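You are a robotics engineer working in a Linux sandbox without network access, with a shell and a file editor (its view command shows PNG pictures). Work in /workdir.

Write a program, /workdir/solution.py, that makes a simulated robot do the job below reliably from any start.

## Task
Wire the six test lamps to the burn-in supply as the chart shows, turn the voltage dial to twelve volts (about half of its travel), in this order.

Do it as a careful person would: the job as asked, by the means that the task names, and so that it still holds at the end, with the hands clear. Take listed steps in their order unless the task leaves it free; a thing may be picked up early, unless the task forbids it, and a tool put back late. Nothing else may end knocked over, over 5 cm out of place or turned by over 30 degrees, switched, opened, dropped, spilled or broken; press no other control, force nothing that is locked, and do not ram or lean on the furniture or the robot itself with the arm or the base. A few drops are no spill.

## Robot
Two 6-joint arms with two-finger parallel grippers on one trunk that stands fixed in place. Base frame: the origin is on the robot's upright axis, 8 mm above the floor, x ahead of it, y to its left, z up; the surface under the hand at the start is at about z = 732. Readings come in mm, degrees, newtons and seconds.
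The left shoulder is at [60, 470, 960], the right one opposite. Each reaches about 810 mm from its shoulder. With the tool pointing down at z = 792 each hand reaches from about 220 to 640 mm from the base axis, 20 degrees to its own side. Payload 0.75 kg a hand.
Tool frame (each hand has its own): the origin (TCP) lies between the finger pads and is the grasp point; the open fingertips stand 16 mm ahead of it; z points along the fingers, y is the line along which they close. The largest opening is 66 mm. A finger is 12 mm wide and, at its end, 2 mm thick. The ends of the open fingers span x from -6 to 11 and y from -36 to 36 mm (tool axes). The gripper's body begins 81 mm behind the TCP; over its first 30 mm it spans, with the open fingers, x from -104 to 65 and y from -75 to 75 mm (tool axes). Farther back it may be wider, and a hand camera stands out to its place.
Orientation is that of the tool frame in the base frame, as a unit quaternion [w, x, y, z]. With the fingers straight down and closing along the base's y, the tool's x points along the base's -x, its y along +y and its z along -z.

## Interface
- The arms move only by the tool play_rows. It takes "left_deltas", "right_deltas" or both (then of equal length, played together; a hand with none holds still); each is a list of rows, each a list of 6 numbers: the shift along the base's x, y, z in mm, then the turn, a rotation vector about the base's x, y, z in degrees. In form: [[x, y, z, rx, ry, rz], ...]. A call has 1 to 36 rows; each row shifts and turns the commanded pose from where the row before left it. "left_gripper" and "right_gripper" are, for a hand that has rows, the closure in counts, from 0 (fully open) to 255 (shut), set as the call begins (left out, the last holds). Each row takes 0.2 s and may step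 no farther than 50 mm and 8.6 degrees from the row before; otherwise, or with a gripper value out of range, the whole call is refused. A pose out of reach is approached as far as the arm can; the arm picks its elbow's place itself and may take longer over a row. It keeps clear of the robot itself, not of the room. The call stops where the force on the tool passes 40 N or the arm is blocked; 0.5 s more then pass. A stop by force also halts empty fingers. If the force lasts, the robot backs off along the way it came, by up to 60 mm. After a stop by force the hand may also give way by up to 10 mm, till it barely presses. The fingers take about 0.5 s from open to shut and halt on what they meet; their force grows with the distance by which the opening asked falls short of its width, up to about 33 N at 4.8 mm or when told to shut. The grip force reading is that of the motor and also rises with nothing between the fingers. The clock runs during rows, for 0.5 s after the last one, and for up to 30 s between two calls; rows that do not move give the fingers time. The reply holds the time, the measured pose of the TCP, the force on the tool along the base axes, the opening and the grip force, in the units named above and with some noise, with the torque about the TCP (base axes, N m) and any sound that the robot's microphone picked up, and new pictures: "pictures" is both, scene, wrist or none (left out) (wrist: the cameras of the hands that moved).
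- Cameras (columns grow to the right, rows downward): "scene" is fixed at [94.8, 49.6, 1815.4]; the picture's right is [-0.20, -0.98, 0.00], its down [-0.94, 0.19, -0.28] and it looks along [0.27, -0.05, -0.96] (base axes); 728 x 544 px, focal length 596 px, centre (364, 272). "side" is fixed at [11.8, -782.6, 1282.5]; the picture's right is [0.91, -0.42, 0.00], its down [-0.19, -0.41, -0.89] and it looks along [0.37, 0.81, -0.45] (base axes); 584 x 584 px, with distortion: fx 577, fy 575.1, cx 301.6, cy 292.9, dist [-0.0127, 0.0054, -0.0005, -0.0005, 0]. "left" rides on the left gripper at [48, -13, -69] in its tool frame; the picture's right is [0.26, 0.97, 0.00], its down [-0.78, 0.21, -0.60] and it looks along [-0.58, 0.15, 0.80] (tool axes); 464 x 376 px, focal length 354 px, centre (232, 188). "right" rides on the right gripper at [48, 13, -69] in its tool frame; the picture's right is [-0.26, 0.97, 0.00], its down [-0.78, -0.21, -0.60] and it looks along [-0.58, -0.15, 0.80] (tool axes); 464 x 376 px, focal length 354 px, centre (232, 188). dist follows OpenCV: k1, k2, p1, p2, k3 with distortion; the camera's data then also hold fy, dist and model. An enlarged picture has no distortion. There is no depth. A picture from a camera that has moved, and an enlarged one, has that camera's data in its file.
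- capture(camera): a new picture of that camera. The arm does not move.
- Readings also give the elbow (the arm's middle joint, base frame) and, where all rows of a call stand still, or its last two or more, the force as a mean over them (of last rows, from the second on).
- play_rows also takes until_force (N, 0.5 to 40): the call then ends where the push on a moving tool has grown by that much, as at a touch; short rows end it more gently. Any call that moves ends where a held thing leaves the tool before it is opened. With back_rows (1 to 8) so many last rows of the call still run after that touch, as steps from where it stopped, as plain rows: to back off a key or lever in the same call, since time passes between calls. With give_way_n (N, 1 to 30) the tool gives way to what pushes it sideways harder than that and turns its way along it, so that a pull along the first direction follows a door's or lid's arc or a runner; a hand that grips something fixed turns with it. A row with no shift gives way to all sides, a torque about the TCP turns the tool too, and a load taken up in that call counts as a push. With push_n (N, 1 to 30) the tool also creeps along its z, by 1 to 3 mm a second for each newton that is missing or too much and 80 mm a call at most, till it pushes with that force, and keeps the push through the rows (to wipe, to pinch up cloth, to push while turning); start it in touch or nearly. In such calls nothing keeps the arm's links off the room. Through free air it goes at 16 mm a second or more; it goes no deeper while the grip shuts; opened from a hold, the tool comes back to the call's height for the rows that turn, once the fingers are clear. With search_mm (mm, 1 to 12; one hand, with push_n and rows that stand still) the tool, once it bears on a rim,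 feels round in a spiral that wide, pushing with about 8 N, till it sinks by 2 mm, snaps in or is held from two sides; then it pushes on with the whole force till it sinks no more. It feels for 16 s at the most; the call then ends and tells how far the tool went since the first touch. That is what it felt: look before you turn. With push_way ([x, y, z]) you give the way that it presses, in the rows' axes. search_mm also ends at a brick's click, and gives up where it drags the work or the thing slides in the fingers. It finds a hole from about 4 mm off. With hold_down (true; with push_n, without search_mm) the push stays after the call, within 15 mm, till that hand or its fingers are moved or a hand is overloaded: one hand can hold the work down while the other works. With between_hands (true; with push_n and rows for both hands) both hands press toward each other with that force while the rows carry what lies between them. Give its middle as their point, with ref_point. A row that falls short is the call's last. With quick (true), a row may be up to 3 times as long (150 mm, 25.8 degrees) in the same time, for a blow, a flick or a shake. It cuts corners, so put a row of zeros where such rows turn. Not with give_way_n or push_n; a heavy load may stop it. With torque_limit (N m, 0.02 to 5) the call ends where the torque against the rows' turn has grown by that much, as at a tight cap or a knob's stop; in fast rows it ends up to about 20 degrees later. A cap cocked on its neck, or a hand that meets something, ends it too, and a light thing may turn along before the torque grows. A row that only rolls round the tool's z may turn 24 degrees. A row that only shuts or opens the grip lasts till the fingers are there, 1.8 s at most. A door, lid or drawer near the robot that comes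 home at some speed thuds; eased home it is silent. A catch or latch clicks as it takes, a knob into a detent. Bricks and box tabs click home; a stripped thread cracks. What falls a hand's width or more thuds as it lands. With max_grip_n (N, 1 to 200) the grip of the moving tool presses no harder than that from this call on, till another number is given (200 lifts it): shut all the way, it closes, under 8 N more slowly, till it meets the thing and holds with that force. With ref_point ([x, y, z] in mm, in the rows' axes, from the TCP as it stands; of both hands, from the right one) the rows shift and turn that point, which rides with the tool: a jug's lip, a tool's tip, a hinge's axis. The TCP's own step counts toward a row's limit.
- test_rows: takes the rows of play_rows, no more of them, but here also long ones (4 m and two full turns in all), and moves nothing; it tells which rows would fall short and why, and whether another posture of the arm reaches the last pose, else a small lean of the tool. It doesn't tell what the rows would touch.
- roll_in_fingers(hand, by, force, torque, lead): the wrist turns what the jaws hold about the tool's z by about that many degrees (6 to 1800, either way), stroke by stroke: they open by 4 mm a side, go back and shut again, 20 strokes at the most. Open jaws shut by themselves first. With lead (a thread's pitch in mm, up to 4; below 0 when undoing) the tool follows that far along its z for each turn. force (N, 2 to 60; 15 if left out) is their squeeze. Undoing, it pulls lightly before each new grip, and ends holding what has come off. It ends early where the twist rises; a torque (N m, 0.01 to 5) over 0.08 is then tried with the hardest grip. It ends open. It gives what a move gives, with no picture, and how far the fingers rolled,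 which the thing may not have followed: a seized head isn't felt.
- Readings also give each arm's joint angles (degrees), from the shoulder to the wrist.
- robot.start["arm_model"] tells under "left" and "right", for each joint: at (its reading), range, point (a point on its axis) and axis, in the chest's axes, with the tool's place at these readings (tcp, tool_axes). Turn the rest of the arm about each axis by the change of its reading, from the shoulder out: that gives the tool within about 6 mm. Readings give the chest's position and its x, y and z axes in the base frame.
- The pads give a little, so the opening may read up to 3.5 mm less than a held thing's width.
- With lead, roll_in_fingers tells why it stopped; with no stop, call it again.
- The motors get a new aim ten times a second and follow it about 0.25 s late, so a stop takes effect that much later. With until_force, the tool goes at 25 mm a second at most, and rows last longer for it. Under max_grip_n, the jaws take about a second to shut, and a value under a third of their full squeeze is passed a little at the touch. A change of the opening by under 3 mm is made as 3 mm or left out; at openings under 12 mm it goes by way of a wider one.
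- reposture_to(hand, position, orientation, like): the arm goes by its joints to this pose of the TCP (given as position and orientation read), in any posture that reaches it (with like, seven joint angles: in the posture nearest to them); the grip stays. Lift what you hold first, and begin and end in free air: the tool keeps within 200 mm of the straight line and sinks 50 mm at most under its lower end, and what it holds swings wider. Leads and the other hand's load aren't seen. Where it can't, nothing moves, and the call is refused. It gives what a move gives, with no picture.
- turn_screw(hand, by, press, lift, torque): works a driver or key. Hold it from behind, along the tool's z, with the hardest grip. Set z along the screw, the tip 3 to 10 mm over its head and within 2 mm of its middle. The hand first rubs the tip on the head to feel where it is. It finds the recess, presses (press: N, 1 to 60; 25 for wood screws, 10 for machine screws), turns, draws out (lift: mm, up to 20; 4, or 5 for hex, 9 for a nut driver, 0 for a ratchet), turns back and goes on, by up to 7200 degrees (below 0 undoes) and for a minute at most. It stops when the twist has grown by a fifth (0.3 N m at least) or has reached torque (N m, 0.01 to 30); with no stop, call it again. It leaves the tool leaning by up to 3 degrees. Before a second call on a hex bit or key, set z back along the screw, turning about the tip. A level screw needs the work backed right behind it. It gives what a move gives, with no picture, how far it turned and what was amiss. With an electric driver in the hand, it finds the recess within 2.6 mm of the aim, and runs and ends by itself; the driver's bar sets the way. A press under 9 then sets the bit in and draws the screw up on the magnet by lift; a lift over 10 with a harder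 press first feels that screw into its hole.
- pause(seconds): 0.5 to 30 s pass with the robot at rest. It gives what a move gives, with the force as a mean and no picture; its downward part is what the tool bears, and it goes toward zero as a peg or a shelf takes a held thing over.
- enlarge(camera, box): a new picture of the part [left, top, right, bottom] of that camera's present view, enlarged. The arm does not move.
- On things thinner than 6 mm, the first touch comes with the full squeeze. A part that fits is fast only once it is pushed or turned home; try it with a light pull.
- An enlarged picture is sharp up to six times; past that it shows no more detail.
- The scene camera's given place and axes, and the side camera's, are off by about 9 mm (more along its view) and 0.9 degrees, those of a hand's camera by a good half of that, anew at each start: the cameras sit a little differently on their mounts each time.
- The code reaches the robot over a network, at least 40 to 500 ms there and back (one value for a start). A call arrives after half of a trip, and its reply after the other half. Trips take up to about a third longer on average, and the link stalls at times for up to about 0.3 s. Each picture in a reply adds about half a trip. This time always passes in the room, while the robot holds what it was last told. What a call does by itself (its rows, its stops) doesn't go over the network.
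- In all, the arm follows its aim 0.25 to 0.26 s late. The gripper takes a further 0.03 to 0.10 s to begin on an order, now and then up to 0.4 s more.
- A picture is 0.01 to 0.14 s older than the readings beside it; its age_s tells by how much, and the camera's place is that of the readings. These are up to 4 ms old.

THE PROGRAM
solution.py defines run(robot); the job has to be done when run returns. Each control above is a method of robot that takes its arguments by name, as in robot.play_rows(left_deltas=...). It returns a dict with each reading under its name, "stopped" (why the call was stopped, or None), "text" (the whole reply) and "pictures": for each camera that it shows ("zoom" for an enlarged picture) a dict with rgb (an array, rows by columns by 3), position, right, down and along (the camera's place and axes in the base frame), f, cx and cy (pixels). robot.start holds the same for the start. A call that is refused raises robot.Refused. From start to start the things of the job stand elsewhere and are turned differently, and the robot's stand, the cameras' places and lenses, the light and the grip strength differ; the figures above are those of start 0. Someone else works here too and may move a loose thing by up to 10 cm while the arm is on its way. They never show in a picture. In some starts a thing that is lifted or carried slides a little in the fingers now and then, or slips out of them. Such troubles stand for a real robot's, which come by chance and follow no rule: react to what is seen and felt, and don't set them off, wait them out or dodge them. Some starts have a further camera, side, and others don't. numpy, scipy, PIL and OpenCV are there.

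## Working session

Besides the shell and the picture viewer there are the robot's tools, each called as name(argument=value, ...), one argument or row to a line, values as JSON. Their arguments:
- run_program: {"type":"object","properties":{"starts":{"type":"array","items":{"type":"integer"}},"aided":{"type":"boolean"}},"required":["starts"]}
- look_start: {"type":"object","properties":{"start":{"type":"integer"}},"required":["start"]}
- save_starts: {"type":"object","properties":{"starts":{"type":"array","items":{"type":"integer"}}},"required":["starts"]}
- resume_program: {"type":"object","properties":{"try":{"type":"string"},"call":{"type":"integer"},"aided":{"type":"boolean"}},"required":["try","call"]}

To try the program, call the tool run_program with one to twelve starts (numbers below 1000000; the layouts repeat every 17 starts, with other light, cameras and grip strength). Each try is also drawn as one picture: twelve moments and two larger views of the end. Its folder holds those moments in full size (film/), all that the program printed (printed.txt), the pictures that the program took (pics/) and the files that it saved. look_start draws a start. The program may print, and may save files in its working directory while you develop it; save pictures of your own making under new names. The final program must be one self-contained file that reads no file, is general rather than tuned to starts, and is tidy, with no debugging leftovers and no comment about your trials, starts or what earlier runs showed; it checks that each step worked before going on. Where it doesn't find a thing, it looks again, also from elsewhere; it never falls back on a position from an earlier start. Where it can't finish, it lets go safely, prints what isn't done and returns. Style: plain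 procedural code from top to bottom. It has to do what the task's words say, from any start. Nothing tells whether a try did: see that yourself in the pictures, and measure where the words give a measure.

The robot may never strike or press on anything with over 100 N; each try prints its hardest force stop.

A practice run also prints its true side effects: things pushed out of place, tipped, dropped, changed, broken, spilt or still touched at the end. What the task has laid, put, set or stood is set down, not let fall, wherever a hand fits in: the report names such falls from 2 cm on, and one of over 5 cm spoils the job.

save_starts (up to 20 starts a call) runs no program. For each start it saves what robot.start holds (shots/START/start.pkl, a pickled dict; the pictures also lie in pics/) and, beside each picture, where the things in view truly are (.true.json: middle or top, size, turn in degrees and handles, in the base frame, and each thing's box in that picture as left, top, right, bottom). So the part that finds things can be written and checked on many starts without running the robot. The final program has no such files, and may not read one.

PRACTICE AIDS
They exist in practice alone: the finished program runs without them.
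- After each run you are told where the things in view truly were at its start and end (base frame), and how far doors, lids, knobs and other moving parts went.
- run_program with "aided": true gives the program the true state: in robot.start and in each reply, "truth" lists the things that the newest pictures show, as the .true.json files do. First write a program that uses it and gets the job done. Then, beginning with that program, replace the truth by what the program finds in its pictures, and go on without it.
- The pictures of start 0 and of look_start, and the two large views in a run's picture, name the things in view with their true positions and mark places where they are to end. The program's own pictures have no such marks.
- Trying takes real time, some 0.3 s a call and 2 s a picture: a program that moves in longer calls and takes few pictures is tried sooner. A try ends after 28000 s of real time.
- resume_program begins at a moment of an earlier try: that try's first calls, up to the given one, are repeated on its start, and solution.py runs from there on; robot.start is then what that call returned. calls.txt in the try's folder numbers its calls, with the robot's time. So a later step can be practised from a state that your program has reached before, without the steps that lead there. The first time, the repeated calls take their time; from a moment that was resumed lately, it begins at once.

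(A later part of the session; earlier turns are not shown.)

```bash
cd /workdir/runs/003_start0; ls -R | head -60; cat calls.txt; cut -c1-400 printed.txt | head -60; grep -o "'name': '[a-z A-Z0-9]*'" printed.txt | sort | uniq -c
```

```text
.:
calls.txt
film
film.png
pics
printed.txt
solution.py

./film:
00_0s.png
01_0s.png
02_3s.png
03_3s.png
04_3s.png
05_3s.png
06_9s.png
07_9s.png
08_9s.png
09_9s.png
10_13s.png
11_13s.png

./pics:
000_left.json
000_left.png
000_right.json
000_right.png
000_scene.json
000_scene.png
000_side.json
000_side.png
001_left.json
001_left.png
001_right.json
001_right.png
001_scene.json
001_scene.png
002_zoom.json
002_zoom.png
003_zoom.json
003_zoom.png
004_zoom.json
004_zoom.png
005_zoom.json
005_zoom.png
006_zoom.json
006_zoom.png
007_zoom.json
007_zoom.png
009_zoom.json
009_zoom.png
010_left.json
010_left.png
010_right.json
010_right.png
011_side.json
011_side.png
1 3.4 s play_rows
2 4.7 s enlarge
3 5.5 s enlarge
4 6.3 s enlarge
5 7.0 s enlarge
6 7.8 s enlarge
7 8.6 s enlarge
8 9.4 s enlarge
9 11.8 s play_rows
10 12.8 s capture
/workdir/runs/003_start0 ['.link', 'solution.py', 'printed.txt', 'pics'] 3.13.15 (main, Aug  5 2026, 12:25:43) [GCC 15.3.0] 2
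['shots', 'solution.py', 'v', 'pics', 'start0', 'runs']
['Refused', 'start']
2.476480484008789
time_s: 3.4
left_position: [398.5, 229.9, 839.8]
left_orientation: [0.173, 0.003, 0.985, 0.0]
left_wrist_force: [1.7, -2.7, 5.6]
left_mean force: [1.69, -2.38, 4.47]
left_wrist_torque: [0.21, 0.24, 0.12]
left_width: 66.0
left_finger_force: 0.0
left_joint angles: [41.6, 16.3, 0.0, 116.6, -23.5, 34.2, 59.1]
left_elbow: [165.9, 376.1, 1230.9]
right_position: [397.1, -95.0, 831.0]
right_orientation: [0.169, -0.003, 0.986, -0.004]
right_wrist_force: [-6.5, -10.1, 1.4]
right_mean force: [-4.6, -7.41, 2.29]
right_wrist_torque: [0.21, -0.07, 0.07]
right_width: 66.0
right_finger_force: 0.1
right_joint angles: [54.3, 32.4, 0.0, 90.3, -21.7, 48.1, 67.2]
right_elbow: [182.7, -299.0, 1181.0]
left joints allow a turn about the tool's z of: [230.0, -110.0]
right joints allow a turn about the tool's z of: [100.0, -240.0]
chest position: [-0.1, 0.1, 960.0]
chest axes: [[1.0, 0.0, 0.0], [0.0, 1.0, 0.0], [0.0, 0.0, 1.0]]
[{'name': 'red lead', 'centre': [380.0, 93.0, 735.0], 'corners': [[389.0, 322.0, 739.0], [389.0, 322.0, 739.0], [372.0, -136.0, 739.0], [372.0, -136.0, 739.0]], 'top_z': 739.0}, {'name': 'red plug', 'centre': [390.0, 344.0, 739.0], 'size': [13.0, 13.0, 48.0], 'yaw': -97.0, 'tilt': 90, 'foot_top_z': [732.0, 745.0]}, {'name': 'red plug', 'centre': [370.0, -158.0, 739.0], 'size': [13.0, 13.0, 48.0], 
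0.8721284866333008
1.00 times; it has an f, cx and cy of its own
[{'name': 'red lead', 'centre': [380.0, 93.0, 735.0], 'corners': [[389.0, 322.0, 739.0], [389.0, 322.0, 739.0], [372.0, -136.0, 739.0], [372.0, -136.0, 739.0]], 'top_z': 739.0}, {'name': 'red plug', 'centre': [390.0, 344.0, 739.0], 'size': [13.0, 13.0, 48.0], 'yaw': -97.0, 'tilt': 90, 'foot_top_z': [732.0, 745.0]}, {'name': 'red plug', 'centre': [370.0, -158.0, 739.0], 'size': [13.0, 13.0, 48.0], 
{'position': array([330.6, 219. , 887.9]), 'right': array([-0.2328,  0.9685, -0.0874]), 'down': array([0.5262, 0.2011, 0.8263]), 'along': array([ 0.8179,  0.1463, -0.5565]), 'f': 354.4, 'cx': 232.0, 'cy': 188.0, 'age_s': 0.045, 'rgb': (376, 464, 3)}
[{'name': 'red lead', 'centre': [380.0, 93.0, 735.0], 'corners': [[389.0, 322.0, 739.0], [389.0, 322.0, 739.0], [372.0, -136.0, 739.0], [372.0, -136.0, 739.0]], 'top_z': 739.0}, {'name': 'red plug', 'centre': [390.0, 344.0, 739.0], 'size': [13.0, 13.0, 48.0], 'yaw': -97.0, 'tilt': 90, 'foot_top_z': [732.0, 745.0]}, {'name': 'red plug', 'centre': [370.0, -158.0, 739.0], 'size': [13.0, 13.0, 48.0], 
{'position': array([330.6, 219. , 887.9]), 'right': array([-0.2328,  0.9685, -0.0874]), 'down': array([0.5262, 0.2011, 0.8263]), 'along': array([ 0.8179,  0.1463, -0.5565]), 'f': 666.3, 'cx': 232.0, 'cy': 259.4, 'age_s': 0.024, 'rgb': (376, 464, 3)}
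0.6015322208404541
1.00 times; it has an f, cx and cy of its own
[{'name': 'red lead', 'centre': [380.0, 93.0, 735.0], 'corners': [[389.0, 322.0, 739.0], [389.0, 322.0, 739.0], [372.0, -136.0, 739.0], [372.0, -136.0, 739.0]], 'top_z': 739.0}, {'name': 'red plug', 'centre': [390.0, 344.0, 739.0], 'size': [13.0, 13.0, 48.0], 'yaw': -97.0, 'tilt': 90, 'foot_top_z': [732.0, 745.0]}, {'name': 'red plug', 'centre': [370.0, -158.0, 739.0], 'size': [13.0, 13.0, 48.0], 
{'position': array([329. , -83.1, 881.1]), 'right': array([0.2386, 0.9682, 0.0763]), 'down': array([ 0.5314, -0.1959,  0.8241]), 'along': array([ 0.8128, -0.156 , -0.5613]), 'f': 354.4, 'cx': 232.0, 'cy': 188.0, 'age_s': 0.034, 'rgb': (376, 464, 3)}
[{'name': 'red lead', 'centre': [380.0, 93.0, 735.0], 'corners': [[389.0, 322.0, 739.0], [389.0, 322.0, 739.0], [372.0, -136.0, 739.0], [372.0, -136.0, 739.0]], 'top_z': 739.0}, {'name': 'red plug', 'centre': [390.0, 344.0, 739.0], 'size': [13.0, 13.0, 48.0], 'yaw': -97.0, 'tilt': 90, 'foot_top_z': [732.0, 745.0]}, {'name': 'red plug', 'centre': [370.0, -158.0, 739.0], 'size': [13.0, 13.0, 48.0], 
{'position': array([329. , -83.1, 881.1]), 'right': array([0.2386, 0.9682, 0.0763]), 'down': array([ 0.5314, -0.1959,  0.8241]), 'along': array([ 0.8128, -0.156 , -0.5613]), 'f': 666.3, 'cx': 232.0, 'cy': 259.4, 'age_s': 0.036, 'rgb': (376, 464, 3)}
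[{'name': 'red lead', 'centre': [380.0, 93.0, 735.0], 'corners': [[389.0, 322.0, 739.0], [389.0, 322.0, 739.0], [372.0, -136.0, 739.0], [372.0, -136.0, 739.0]], 'top_z': 739.0}, {'name': 'red plug', 'centre': [390.0, 344.0, 739.0], 'size': [13.0, 13.0, 48.0], 'yaw': -97.0, 'tilt': 90, 'foot_top_z': [732.0, 745.0]}, {'name': 'red plug', 'centre': [370.0, -158.0, 739.0], 'size': [13.0, 13.0, 48.0], 
{'position': array([  94.8,   49.6, 1815.4]), 'right': array([-0.197 , -0.9804,  0.    ]), 'down': array([-0.9416,  0.1892, -0.2785]), 'along': array([ 0.273 , -0.0549, -0.9604]), 'f': 2699.8, 'cx': 155.5, 'cy': 598.4, 'age_s': 0.021, 'rgb': (544, 728, 3)}
[{'name': 'red lead', 'centre': [380.0, 93.0, 735.0], 'corners': [[389.0, 322.0, 739.0], [389.0, 322.0, 739.0], [372.0, -136.0, 739.0], [372.0, -136.0, 739.0]], 'top_z': 739.0}, {'name': 'red plug', 'centre': [390.0, 344.0, 739.0], 'size': [13.0, 13.0, 48.0], 'yaw': -97.0, 'tilt': 90, 'foot_top_z': [732.0, 745.0]}, {'name': 'red plug', 'centre': [370.0, -158.0, 739.0], 'size': [13.0, 13.0, 48.0], 
[{'name': 'red lead', 'centre': [380.0, 93.0, 735.0], 'corners': [[389.0, 322.0, 739.0], [389.0, 322.0, 739.0], [372.0, -136.0, 739.0], [372.0, -136.0, 739.0]], 'top_z': 739.0}, {'name': 'red plug', 'centre': [390.0, 344.0, 739.0], 'size': [13.0, 13.0, 48.0], 'yaw': -97.0, 'tilt': 90, 'foot_top_z': [732.0, 745.0]}, {'name': 'red plug', 'centre': [370.0, -158.0, 739.0], 'size': [13.0, 13.0, 48.0], 
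{'position': array([  11.8, -782.6, 1282.5]), 'right': array([ 0.9079, -0.4192,  0.    ]), 'down': array([-0.1905, -0.4127, -0.8907]), 'along': array([ 0.3734,  0.8087, -0.4545]), 'f': 1639.7, 'cx': -223.2, 'cy': -186.7, 'age_s': 0.031, 'rgb': (584, 584, 3)}
time_s: 11.8
left_position: [397.3, 231.0, 836.9]
left_orientation: [0.171, 0.003, 0.985, 0.0]
left_wrist_force: [-4.8, 4.6, 1.2]
left_mean force: [-2.12, 1.48, 2.81]
left_wrist_torque: [-0.28, -0.22, -0.14]
left_width: 0.0
left_finger_force: 24.1
left_joint angles: [41.5, 16.5, 0.0, 116.8, -23.4, 34.0, 59.2]
left_elbow: [165.9, 376.1, 1230.9]
right_position: [397.1, -95.0, 830.7]
right_orientation: [0.169, -0.003, 0.986, -0.004]
right_wrist_force: [-5.1, -7.7, 1.4]
right_mean force: [-5.81, -8.64, 2.39]
right_wrist_torque: [-0.2, 0.09, -0.05]
      8 'name': 'black lead'
      8 'name': 'blue lead'
     16 'name': 'blue plug'
      8 'name': 'green lead'
     16 'name': 'green plug'
      8 'name': 'red lead'
     16 'name': 'red plug'
      8 'name': 'white lead'
     16 'name': 'white plug'
      8 'name': 'yellow lead'
     16 'name': 'yellow plug'
```

```bash
cd /workdir; cat > mont.py <<'EOF'
#!/usr/bin/env python3
"""mont.py out cols [-r] [-s scale] files...  (-r rotates 180)"""
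import sys
from PIL import Image, ImageDraw
a=sys.argv[1:]
out=a.pop(0); cols=int(a.pop(0)); rot=False; sc=1
while a[0].startswith('-'):
    k=a.pop(0)
    if k=='-r': rot=True
    if k=='-s': sc=float(a.pop(0))
ims=[]
for f in a:
    im=Image.open(f).convert('RGB')
    if rot: im=im.rotate(180)
    if sc!=1: im=im.resize((int(im.width*sc),int(im.height*sc)),Image.LANCZOS)
    ImageDraw.Draw(im).text((2,2),f.split('/')[-1][:-4],fill=(255,255,0))
    ims.append(im)
w=max(i.width for i in ims);h=max(i.height for i in ims)
M=Image.new('RGB',(w*min(cols,len(ims)),h*((len(ims)+cols-1)//cols)))
for k,i in enumerate(ims): M.paste(i,((k%cols)*w,(k//cols)*h))
M.save('/workdir/v/'+out+'.png')
EOF
chmod +x mont.py; P=runs/003_start0/pics; ./mont.py a 3 -r $P/001_left.png $P/003_zoom.png $P/010_left.png $P/001_right.png $P/005_zoom.png $P/010_right.png; ./mont.py b 2 $P/006_zoom.png $P/007_zoom.png $P/009_zoom.png $P/011_side.png
```

```text
(no output)
```

View /workdir/v/a.png

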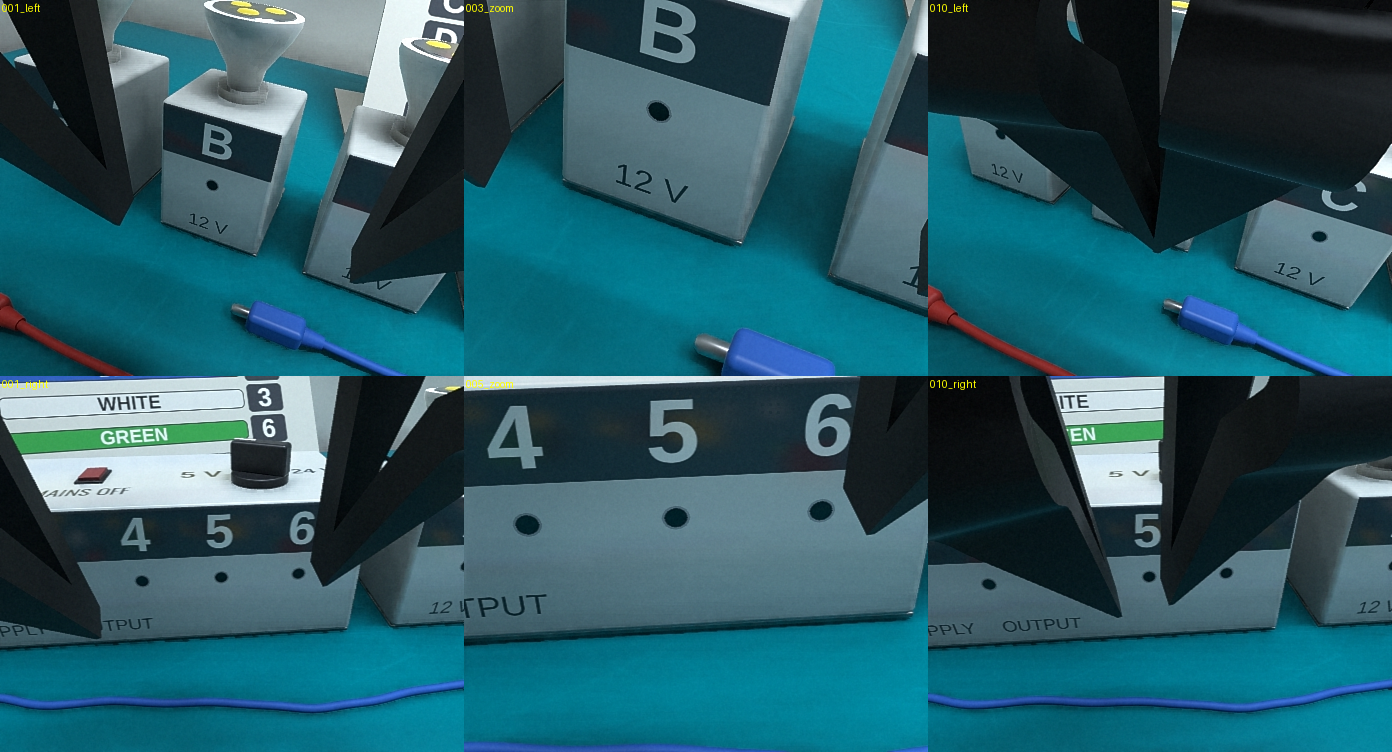

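View /workdir/v/b.png

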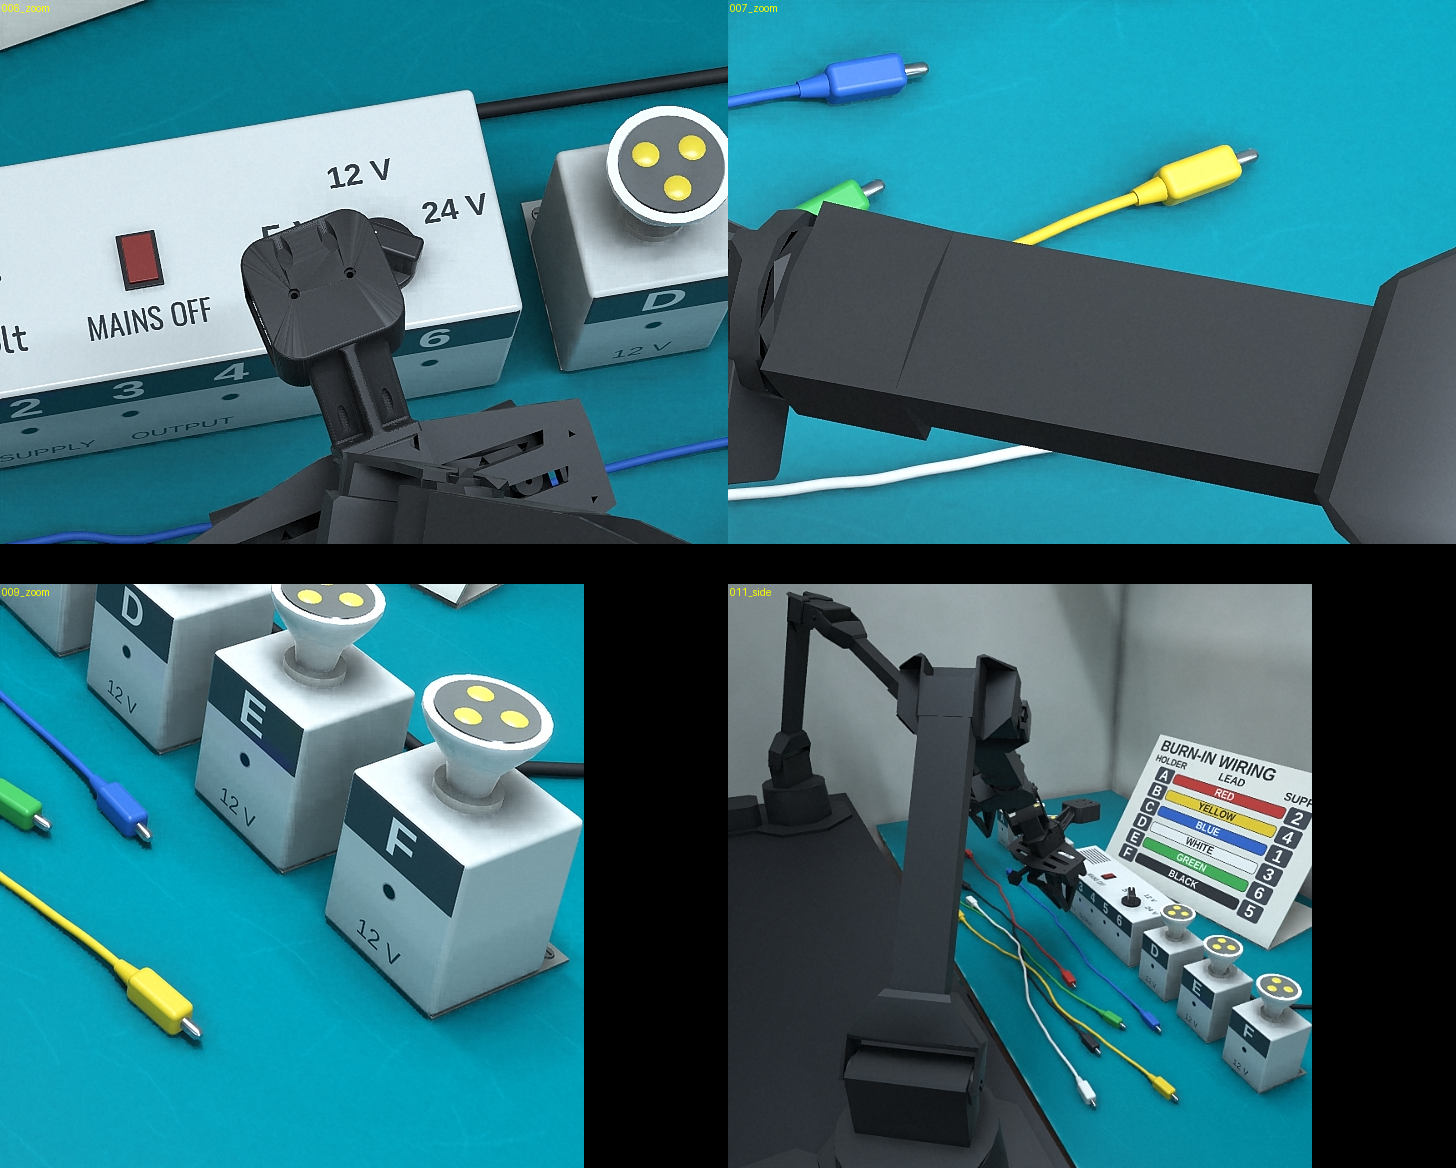

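```bash
cd /workdir; cat > dev.py <<'EOF'
"""Development helpers (not part of the final program)."""
import numpy as np, pickle, os, time, json
from scipy.spatial.transform import Rotation as Rot
class Log:
    """Wraps the robot; keeps every call and reply in log.pkl (pictures as names)."""
    def __init__(s, robot):
        s.r=robot; s.start=robot.start; s.Refused=robot.Refused; s.n=0; s.last=robot.start
        s.f=open('log.pkl','wb'); s.seen=set(os.listdir('pics')); s.t0=time.time()
    def __getattr__(s,name):
        def call(**k):
            t=time.time(); r=getattr(s.r,name)(**k); s.n+=1
            now=set(os.listdir('pics')); new=sorted(f for f in now-s.seen if f.endswith('png')); s.seen=now
            for c,p in r.get('pictures',{}).items():
                m=[f for f in new if c in f]; p['file']=m[-1] if m else None
            q={a:b for a,b in r.items() if a not in('pictures',)}
            q['pictures']={c:{a:b for a,b in p.items() if a!='rgb'} for c,p in r.get('pictures',{}).items()}
            pickle.dump(dict(n=s.n,name=name,args=k,reply=q,dt=time.time()-t,tag=s.__dict__.get('tag')),s.f); s.f.flush()
            if 'left_position' in r: s.last=r
            return r
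        return call
def load(run):
    out=[]
    with open(f'{run}/log.pkl','rb') as f:
        while True:
            try: out.append(pickle.load(f))
            except EOFError: break
    return out
def withrgb(run,p):
    from PIL import Image
    p=dict(p); p['rgb']=np.array(Image.open(f"{run}/pics/{p['file']}").convert('RGB')); return p
def pic(path):
    from PIL import Image
    p={k:(np.array(v) if isinstance(v,list) else v) for k,v in json.load(open(path[:-4]+'.json')).items()}
    p['rgb']=np.array(Image.open(path).convert('RGB')); p['file']=os.path.basename(path); return p
def pose(r,h):
    q=r[h+'_orientation']; return np.array(r[h+'_position'],float),Rot.from_quat([q[1],q[2],q[3],q[0]])
DOWN=Rot.from_euler('y',180,degrees=True)
def att(yaw,tilt,roll=0): return Rot.from_euler('z',yaw,degrees=True)*Rot.from_euler('x',roll,degrees=True)*Rot.from_euler('y',-tilt,degrees=True)*DOWN
def rows(dp,dR,step=30,ang=7,hold=2):
    v=dR.as_rotvec(degrees=True); n=int(max(1,np.ceil(np.linalg.norm(dp)/step),np.ceil(np.linalg.norm(v)/ang)))
    return [list(map(float,np.r_[dp,v]/n))]*n+[[0.]*6]*hold
def go(rb,step=30,hold=2,**kw):
    rr={}
    for h in('left','right'):
        if h in kw:
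            P,R=kw.pop(h); p,r=pose(rb.last,h); rr[h+'_deltas']=rows(np.array(P)-p,R*r.inv(),step=step,hold=hold)
    n=max(map(len,rr.values()))
    for k in rr: rr[k]=rr[k]+[[0.]*6]*(n-len(rr[k]))
    return rb.play_rows(**rr,**kw)
def show(r,h,t=''):
    p,R=pose(r,h); e=(R*DOWN.inv()).as_euler('ZXY',degrees=True)
    print(t,'t',r['time_s'],h,p,'yaw/roll/tilt',np.round(e*[1,1,-1],1),'F',r.get(h+'_mean force',r[h+'_wrist_force']),'w',r[h+'_width'],r[h+'_finger_force'],r['stopped'] or '',flush=True)
EOF
cat > solution.py <<'EOF'
import sys; sys.path.insert(0,'/workdir')
from dev import *
def run(robot):
    rb=Log(robot)
    r=go(rb,left=([60,170,1060],att(-90,0)),right=([60,-170,1060],att(90,0)),pictures='both'); show(r,'left');show(r,'right'); print(r['text'])
    for b in ([100,140,340,320],[260,120,500,300],[420,100,660,280],[150,230,390,410],[380,200,620,380],[370,160,460,230]):
        rb.enlarge(camera='scene',box=b)
    rb.enlarge(camera='side',box=[240,180,500,440])
    r=go(rb,right=([350,-20,850],att(0,25)),pictures='wrist'); show(r,'right')
    r=go(rb,right=([440,-50,790],att(0,20)),pictures='wrist'); show(r,'right')
    Z=[[0.]*6]
    rb.tag='steps'
    r=rb.play_rows(right_deltas=Z*5,pictures='wrist'); show(r,'right','rest')
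    r=rb.play_rows(right_deltas=Z*15,pictures='wrist'); show(r,'right','rest')
    for ax in (1,2,0):
        for s in [2]*4+[-2]*8+[2]*4:
            d=[0.]*6; d[ax]=s
            r=rb.play_rows(right_deltas=[d]+Z*2,pictures='wrist'); show(r,'right',f'ax{ax} {s}')
    print(time.time()-rb.t0)
EOF
```

```text
(no output)
```

run_program(
  starts=[0],
)

```text
start 0: the program ran to its end; ended at 114 s after 60 calls; force stops 0; side effects: none; picture: runs/004_start0/film.png
truly, at the start (base frame, mm): red lead middle [380.0, 93.0, 735.0]; red plug middle [390.0, 344.0, 739.0], turned -97.0 degrees; red plug middle [370.0, -158.0, 739.0], turned -35.0 degrees; yellow lead middle [326.0, -150.0, 736.0]; yellow plug middle [281.0, 96.0, 739.0], turned -5.0 degrees; yellow plug middle [369.0, -397.0, 739.0], turned -101.0 degrees; blue lead middle [432.0, -40.0, 735.0]; blue plug middle [436.0, 212.0, 739.0], turned -75.0 degrees; blue plug middle [426.0, -292.0, 739.0], turned -77.0 degrees; white lead middle [310.0, -115.0, 738.0]; white plug middle [319.0, 133.0, 739.0], turned -84.0 degrees; white plug middle [281.0, -363.0, 739.0], turned 175.0 degrees; green lead middle [335.0, -19.0, 735.0]; green plug middle [284.0, 228.0, 739.0], turned -10.0 degrees; green plug middle [380.0, -266.0, 739.0], turned -48.0 degrees; black lead middle [337.0, -43.0, 736.0]
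truly, at the end (base frame, mm): red lead middle [380.0, 93.0, 735.0]; red plug middle [390.0, 344.0, 739.0], turned -97.0 degrees; red plug middle [370.0, -158.0, 739.0], turned -35.0 degrees; yellow lead middle [326.0, -150.0, 736.0]; yellow plug middle [281.0, 96.0, 739.0], turned -5.0 degrees; yellow plug middle [369.0, -397.0, 739.0], turned -101.0 degrees; blue lead middle [432.0, -40.0, 735.0]; blue plug middle [436.0, 212.0, 739.0], turned -75.0 degrees; blue plug middle [426.0, -292.0, 739.0], turned -77.0 degrees; white lead middle [310.0, -115.0, 738.0]; white plug middle [319.0, 133.0, 739.0], turned -84.0 degrees; white plug middle [281.0, -363.0, 739.0], turned 175.0 degrees; green lead middle [335.0, -19.0, 735.0]; green plug middle [284.0, 228.0, 739.0], turned -10.0 degrees; green plug middle [380.0, -266.0, 739.0], turned -48.0 degrees; black lead middle [337.0, -43.0, 736.0]
/roll/tilt [-0.6 -0.4 19.5] F [0.3, -0.32, 0.41] w 66.0 0.1 
ax2 -2 t 72.2 right [440.9 -53.1 779.9] yaw/roll/tilt [-0.7 -0.2 19.6] F [-2.32, -3.9, 1.35] w 66.0 0.0 
ax2 -2 t 74.2 right [441.4 -52.5 780.1] yaw/roll/tilt [-0.6 -0.  19.8] F [-2.28, -3.33, 1.66] w 66.0 0.1 
ax2 -2 t 76.0 right [442.  -51.7 780.2] yaw/roll/tilt [-0.5  0.2 19.9] F [-1.28, -1.59, 2.6] w 66.0 0.0 
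ax2 2 t 77.9 right [442.  -51.7 780.2] yaw/roll/tilt [-0.5  0.2 19.9] F [-1.41, -2.16, 1.17] w 66.0 0.1 
ax2 2 t 79.8 right [441.9 -52.  780.2] yaw/roll/tilt [-0.6  0.1 19.9] F [-1.45, -2.18, -0.29] w 66.0 0.0 
ax2 2 t 81.7 right [441.8 -52.1 780.2] yaw/roll/tilt [-0.6  0.1 19.9] F [0.54, 0.07, -0.58] w 66.0 0.0 
ax2 2 t 83.6 right [441.3 -53.2 779.8] yaw/roll/tilt [-0.6 -0.2 19.7] F [0.54, 0.25, -2.22] w 66.0 0.0 
ax0 2 t 85.5 right [441.  -53.3 779.8] yaw/roll/tilt [-0.6 -0.4 19.6] F [-5.64, -6.79, -1.58] w 66.0 0.0 
ax0 2 t 87.4 right [443.1 -51.6 783. ] yaw/roll/tilt [-0.6 -0.1 19.8] F [-6.24, -7.44, -0.32] w 66.0 0.1 
ax0 2 t 89.2 right [445.4 -51.4 784.8] yaw/roll/tilt [-0.5 -0.  19.9] F [-7.71, -9.19, 0.89] w 66.0 0.0 
ax0 2 t 91.2 right [447.7 -50.6 787.5] yaw/roll/tilt [-0.5  0.3 20. ] F [-8.88, -10.79, 1.45] w 66.0 0.0 
ax0 -2 t 93.0 right [447.8 -50.7 787.5] yaw/roll/tilt [-0.5  0.3 20. ] F [-0.05, 0.31, 1.74] w 66.0 0.0 
ax0 -2 t 94.9 right [446.9 -51.  786.7] yaw/roll/tilt [-0.7  0.2 19.9] F [4.1, 4.89, 1.86] w 66.0 0.0 
ax0 -2 t 96.8 right [444.7 -51.7 784.3] yaw/roll/tilt [-0.7  0.  19.8] F [5.45, 6.4, 0.16] w 66.0 0.1 
ax0 -2 t 98.6 right [442.2 -52.4 782.1] yaw/roll/tilt [-0.7 -0.2 19.6] F [6.33, 7.91, -0.61] w 66.0 0.0 
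ax0 -2 t 100.5 right [439.9 -53.2 779.9] yaw/roll/tilt [-0.6 -0.4 19.5] F [6.68, 8.23, -1.33] w 66.0 0.0 
ax0 -2 t 102.4 right [437.8 -54.1 777.3] yaw/roll/tilt [-0.6 -0.6 19.3] F [7.64, 9.9, -2.15] w 66.0 0.1 
ax0 -2 t 104.3 right [435.2 -54.  775.5] yaw/roll/tilt [-0.7 -0.7 19.3] F [8.29, 10.51, -2.83] w 66.0 0.1 
ax0 -2 t 106.2 right [433.7 -53.6 774.9] yaw/roll/tilt [-0.7 -0.7 19.3] F [8.9, 11.45, -3.56] w 66.0 0.1 
ax0 2 t 108.0 right [433.7 -53.6 774.9] yaw/roll/tilt [-0.7 -0.7 19.3] F [5.14, 7.1, -3.2] w 66.0 0.0 
ax0 2 t 110.0 right [433.9 -53.8 774.9] yaw/roll/tilt [-0.6 -0.8 19.3] F [-0.15, 1.17, -3.37] w 66.0 0.1 
ax0 2 t 111.9 right [435.8 -53.2 776.4] yaw/roll/tilt [-0.5 -0.6 19.5] F [-4.63, -5.17, -2.99] w 66.0 0.0 
ax0 2 t 113.7 right [438.8 -52.5 779. ] yaw/roll/tilt [-0.4 -0.4 19.6] F [-5.33, -6.37, -1.35] w 66.0 0.0 
75.24215245246887
```

```bash
cd /workdir; P=runs/004_start0; head -56 $P/printed.txt | sed 's/yaw.roll.tilt//; s/ w 66.*//' | grep -v "wrist_\|chest\|finger_f\|width"; ./mont.py a 2 $P/pics/001_scene.png $P/pics/00[3,7]_zoom.png $P/pics/002_zoom.png; ls $P/pics/*.png | head -30 | xargs -n1 basename | tr '\n' ' '
```

```text
 t 3.8 left [  60.6  167.8 1061.9]  [-89.6  -1.   -0.9] F [0.91, -10.91, 3.62]
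 t 3.8 right [  61.2 -170.5 1058.7]  [89.6  0.8 -0.7] F [0.61, 1.06, -2.59]
time_s: 3.8
left_position: [60.6, 167.8, 1061.9]
left_orientation: [-0.012, 0.705, 0.71, -0.001]
left_mean force: [0.91, -10.91, 3.62]
left_joint angles: [89.2, -10.2, 0.0, 101.0, 1.1, 90.1, -0.5]
left_elbow: [59.9, 465.1, 1265.9]
right_position: [61.2, -170.5, 1058.7]
right_orientation: [-0.009, -0.705, 0.71, 0.001]
right_mean force: [0.61, 1.06, -2.59]
right_joint angles: [89.2, -10.9, 0.0, 102.3, 0.8, 89.3, -0.4]
right_elbow: [59.7, -468.0, 1266.0]
left joints allow a turn about the tool's z of: [170.0, -170.0]
right joints allow a turn about the tool's z of: [170.0, -170.0]
 t 14.2 right [343.4 -21.6 850.6]  [ 0.4 -1.4 25.8] F [-5.33, -11.39, 0.84]
 t 16.8 right [439.1 -51.2 789.3]  [-0.5  0.2 20.1] F [-8.2, -10.51, 2.94]
rest t 19.1 right [439.3 -51.2 789.4]  [-0.7  0.2 20.1] F [-7.53, -9.12, 3.37]
rest t 23.4 right [439.3 -51.2 789.4]  [-0.7  0.2 20.1] F [-7.64, -9.16, 3.3]
ax1 2 t 25.3 right [440.9 -48.4 789.9]  [-0.5  0.4 20.2] F [-9.15, -12.13, 2.72]
ax1 2 t 27.1 right [441.7 -47.9 790.2]  [-0.7  0.5 20.2] F [-9.07, -12.79, 2.62]
ax1 2 t 29.0 right [442.3 -46.4 789.9]  [-0.8  0.5 20.2] F [-8.6, -12.95, 2.39]
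ax1 2 t 30.9 right [443.2 -43.4 789.6]  [-0.8  0.5 20.2] F [-8.68, -12.78, 2.37]
ax1 -2 t 32.8 right [443.1 -43.2 789.6]  [-0.7  0.5 20.2] F [2.53, 3.13, 2.77]
ax1 -2 t 34.6 right [441.5 -44.8 786.8]  [-0.6  0.3 20. ] F [3.57, 5.64, 1.33]
ax1 -2 t 36.5 right [440.2 -47.6 783.5]  [-0.6 -0.  19.7] F [4.55, 7.27, 0.2]
ax1 -2 t 38.4 right [439.8 -50.5 780.4]  [-0.6 -0.1 19.6] F [5.27, 8.29, -1.31]
ax1 -2 t 40.3 right [438.9 -53.8 776.8]  [-0.7 -0.5 19.3] F [6.78, 9.89, -1.97]
ax1 -2 t 42.2 right [438.  -56.3 773.7]  [-0.6 -0.7 19.2] F [8.18, 12.01, -4.0]
ax1 -2 t 44.1 right [437.8 -58.7 771.4]  [-0.6 -0.9 19. ] F [9.37, 13.1, -4.91]
ax1 -2 t 45.9 right [437.2 -61.2 770.2]  [-0.5 -1.1 18.9] F [9.9, 13.88, -5.78]
ax1 2 t 47.8 right [437.2 -61.2 770.2]  [-0.5 -1.1 18.9] F [0.19, 0.62, -4.84]
ax1 2 t 49.7 right [438.9 -59.1 773. ]  [-0.7 -0.8 19.2] F [-2.9, -3.81, -3.68]
ax1 2 t 51.5 right [440.3 -57.7 775.6]  [-0.7 -0.7 19.3] F [-3.36, -5.39, -2.59]
ax1 2 t 53.4 right [440.2 -55.8 777.4]  [-0.7 -0.6 19.5] F [-3.77, -6.39, -2.24]
ax2 2 t 55.3 right [440.6 -55.2 779.3]  [-0.8 -0.6 19.5] F [-4.06, -6.86, -1.96]
ax2 2 t 57.2 right [439.9 -55.5 778.9]  [-0.8 -0.8 19.3] F [-1.43, -2.82, -3.3]
ax2 2 t 59.1 right [439.7 -55.8 779.3]  [-0.8 -0.9 19.1] F [-2.54, -4.46, -3.69]
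ax2 2 t 60.9 right [439.5 -56.  779.2]  [-0.8 -0.9 19.1] F [-0.31, -1.13, -4.71]
ax2 -2 t 62.8 right [439.5 -56.  779.2]  [-0.7 -0.9 19.1] F [-0.89, -1.13, -4.14]
ax2 -2 t 64.7 right [439.6 -55.9 779.3]  [-0.7 -0.9 19.2] F [2.29, 2.33, -2.6]
ax2 -2 t 66.5 right [439.9 -55.3 779.3]  [-0.7 -0.7 19.1] F [1.68, 1.56, -1.99]
ax2 -2 t 68.5 right [440.4 -54.5 779.7]  [-0.7 -0.6 19.3] F [0.25, -0.39, -0.79]
ax2 -2 t 70.4 right [440.9 -53.5 779.8]  [-0.6 -0.4 19.5] F [0.3, -0.32, 0.41]
ax2 -2 t 72.2 right [440.9 -53.1 779.9]  [-0.7 -0.2 19.6] F [-2.32, -3.9, 1.35]
ax2 -2 t 74.2 right [441.4 -52.5 780.1]  [-0.6 -0.  19.8] F [-2.28, -3.33, 1.66]
000_left.png 000_right.png 000_scene.png 000_side.png 001_left.png 001_right.png 001_scene.png 002_zoom.png 003_zoom.png 004_zoom.png 005_zoom.png 006_zoom.png 007_zoom.png 009_zoom.png 010_right.png 012_right.png 013_right.png 014_right.png 016_right.png 017_right.png 018_right.png 020_right.png 021_right.png 022_right.png 024_right.png 025_right.png 026_right.png 028_right.png 029_right.png 030_right.png 
```

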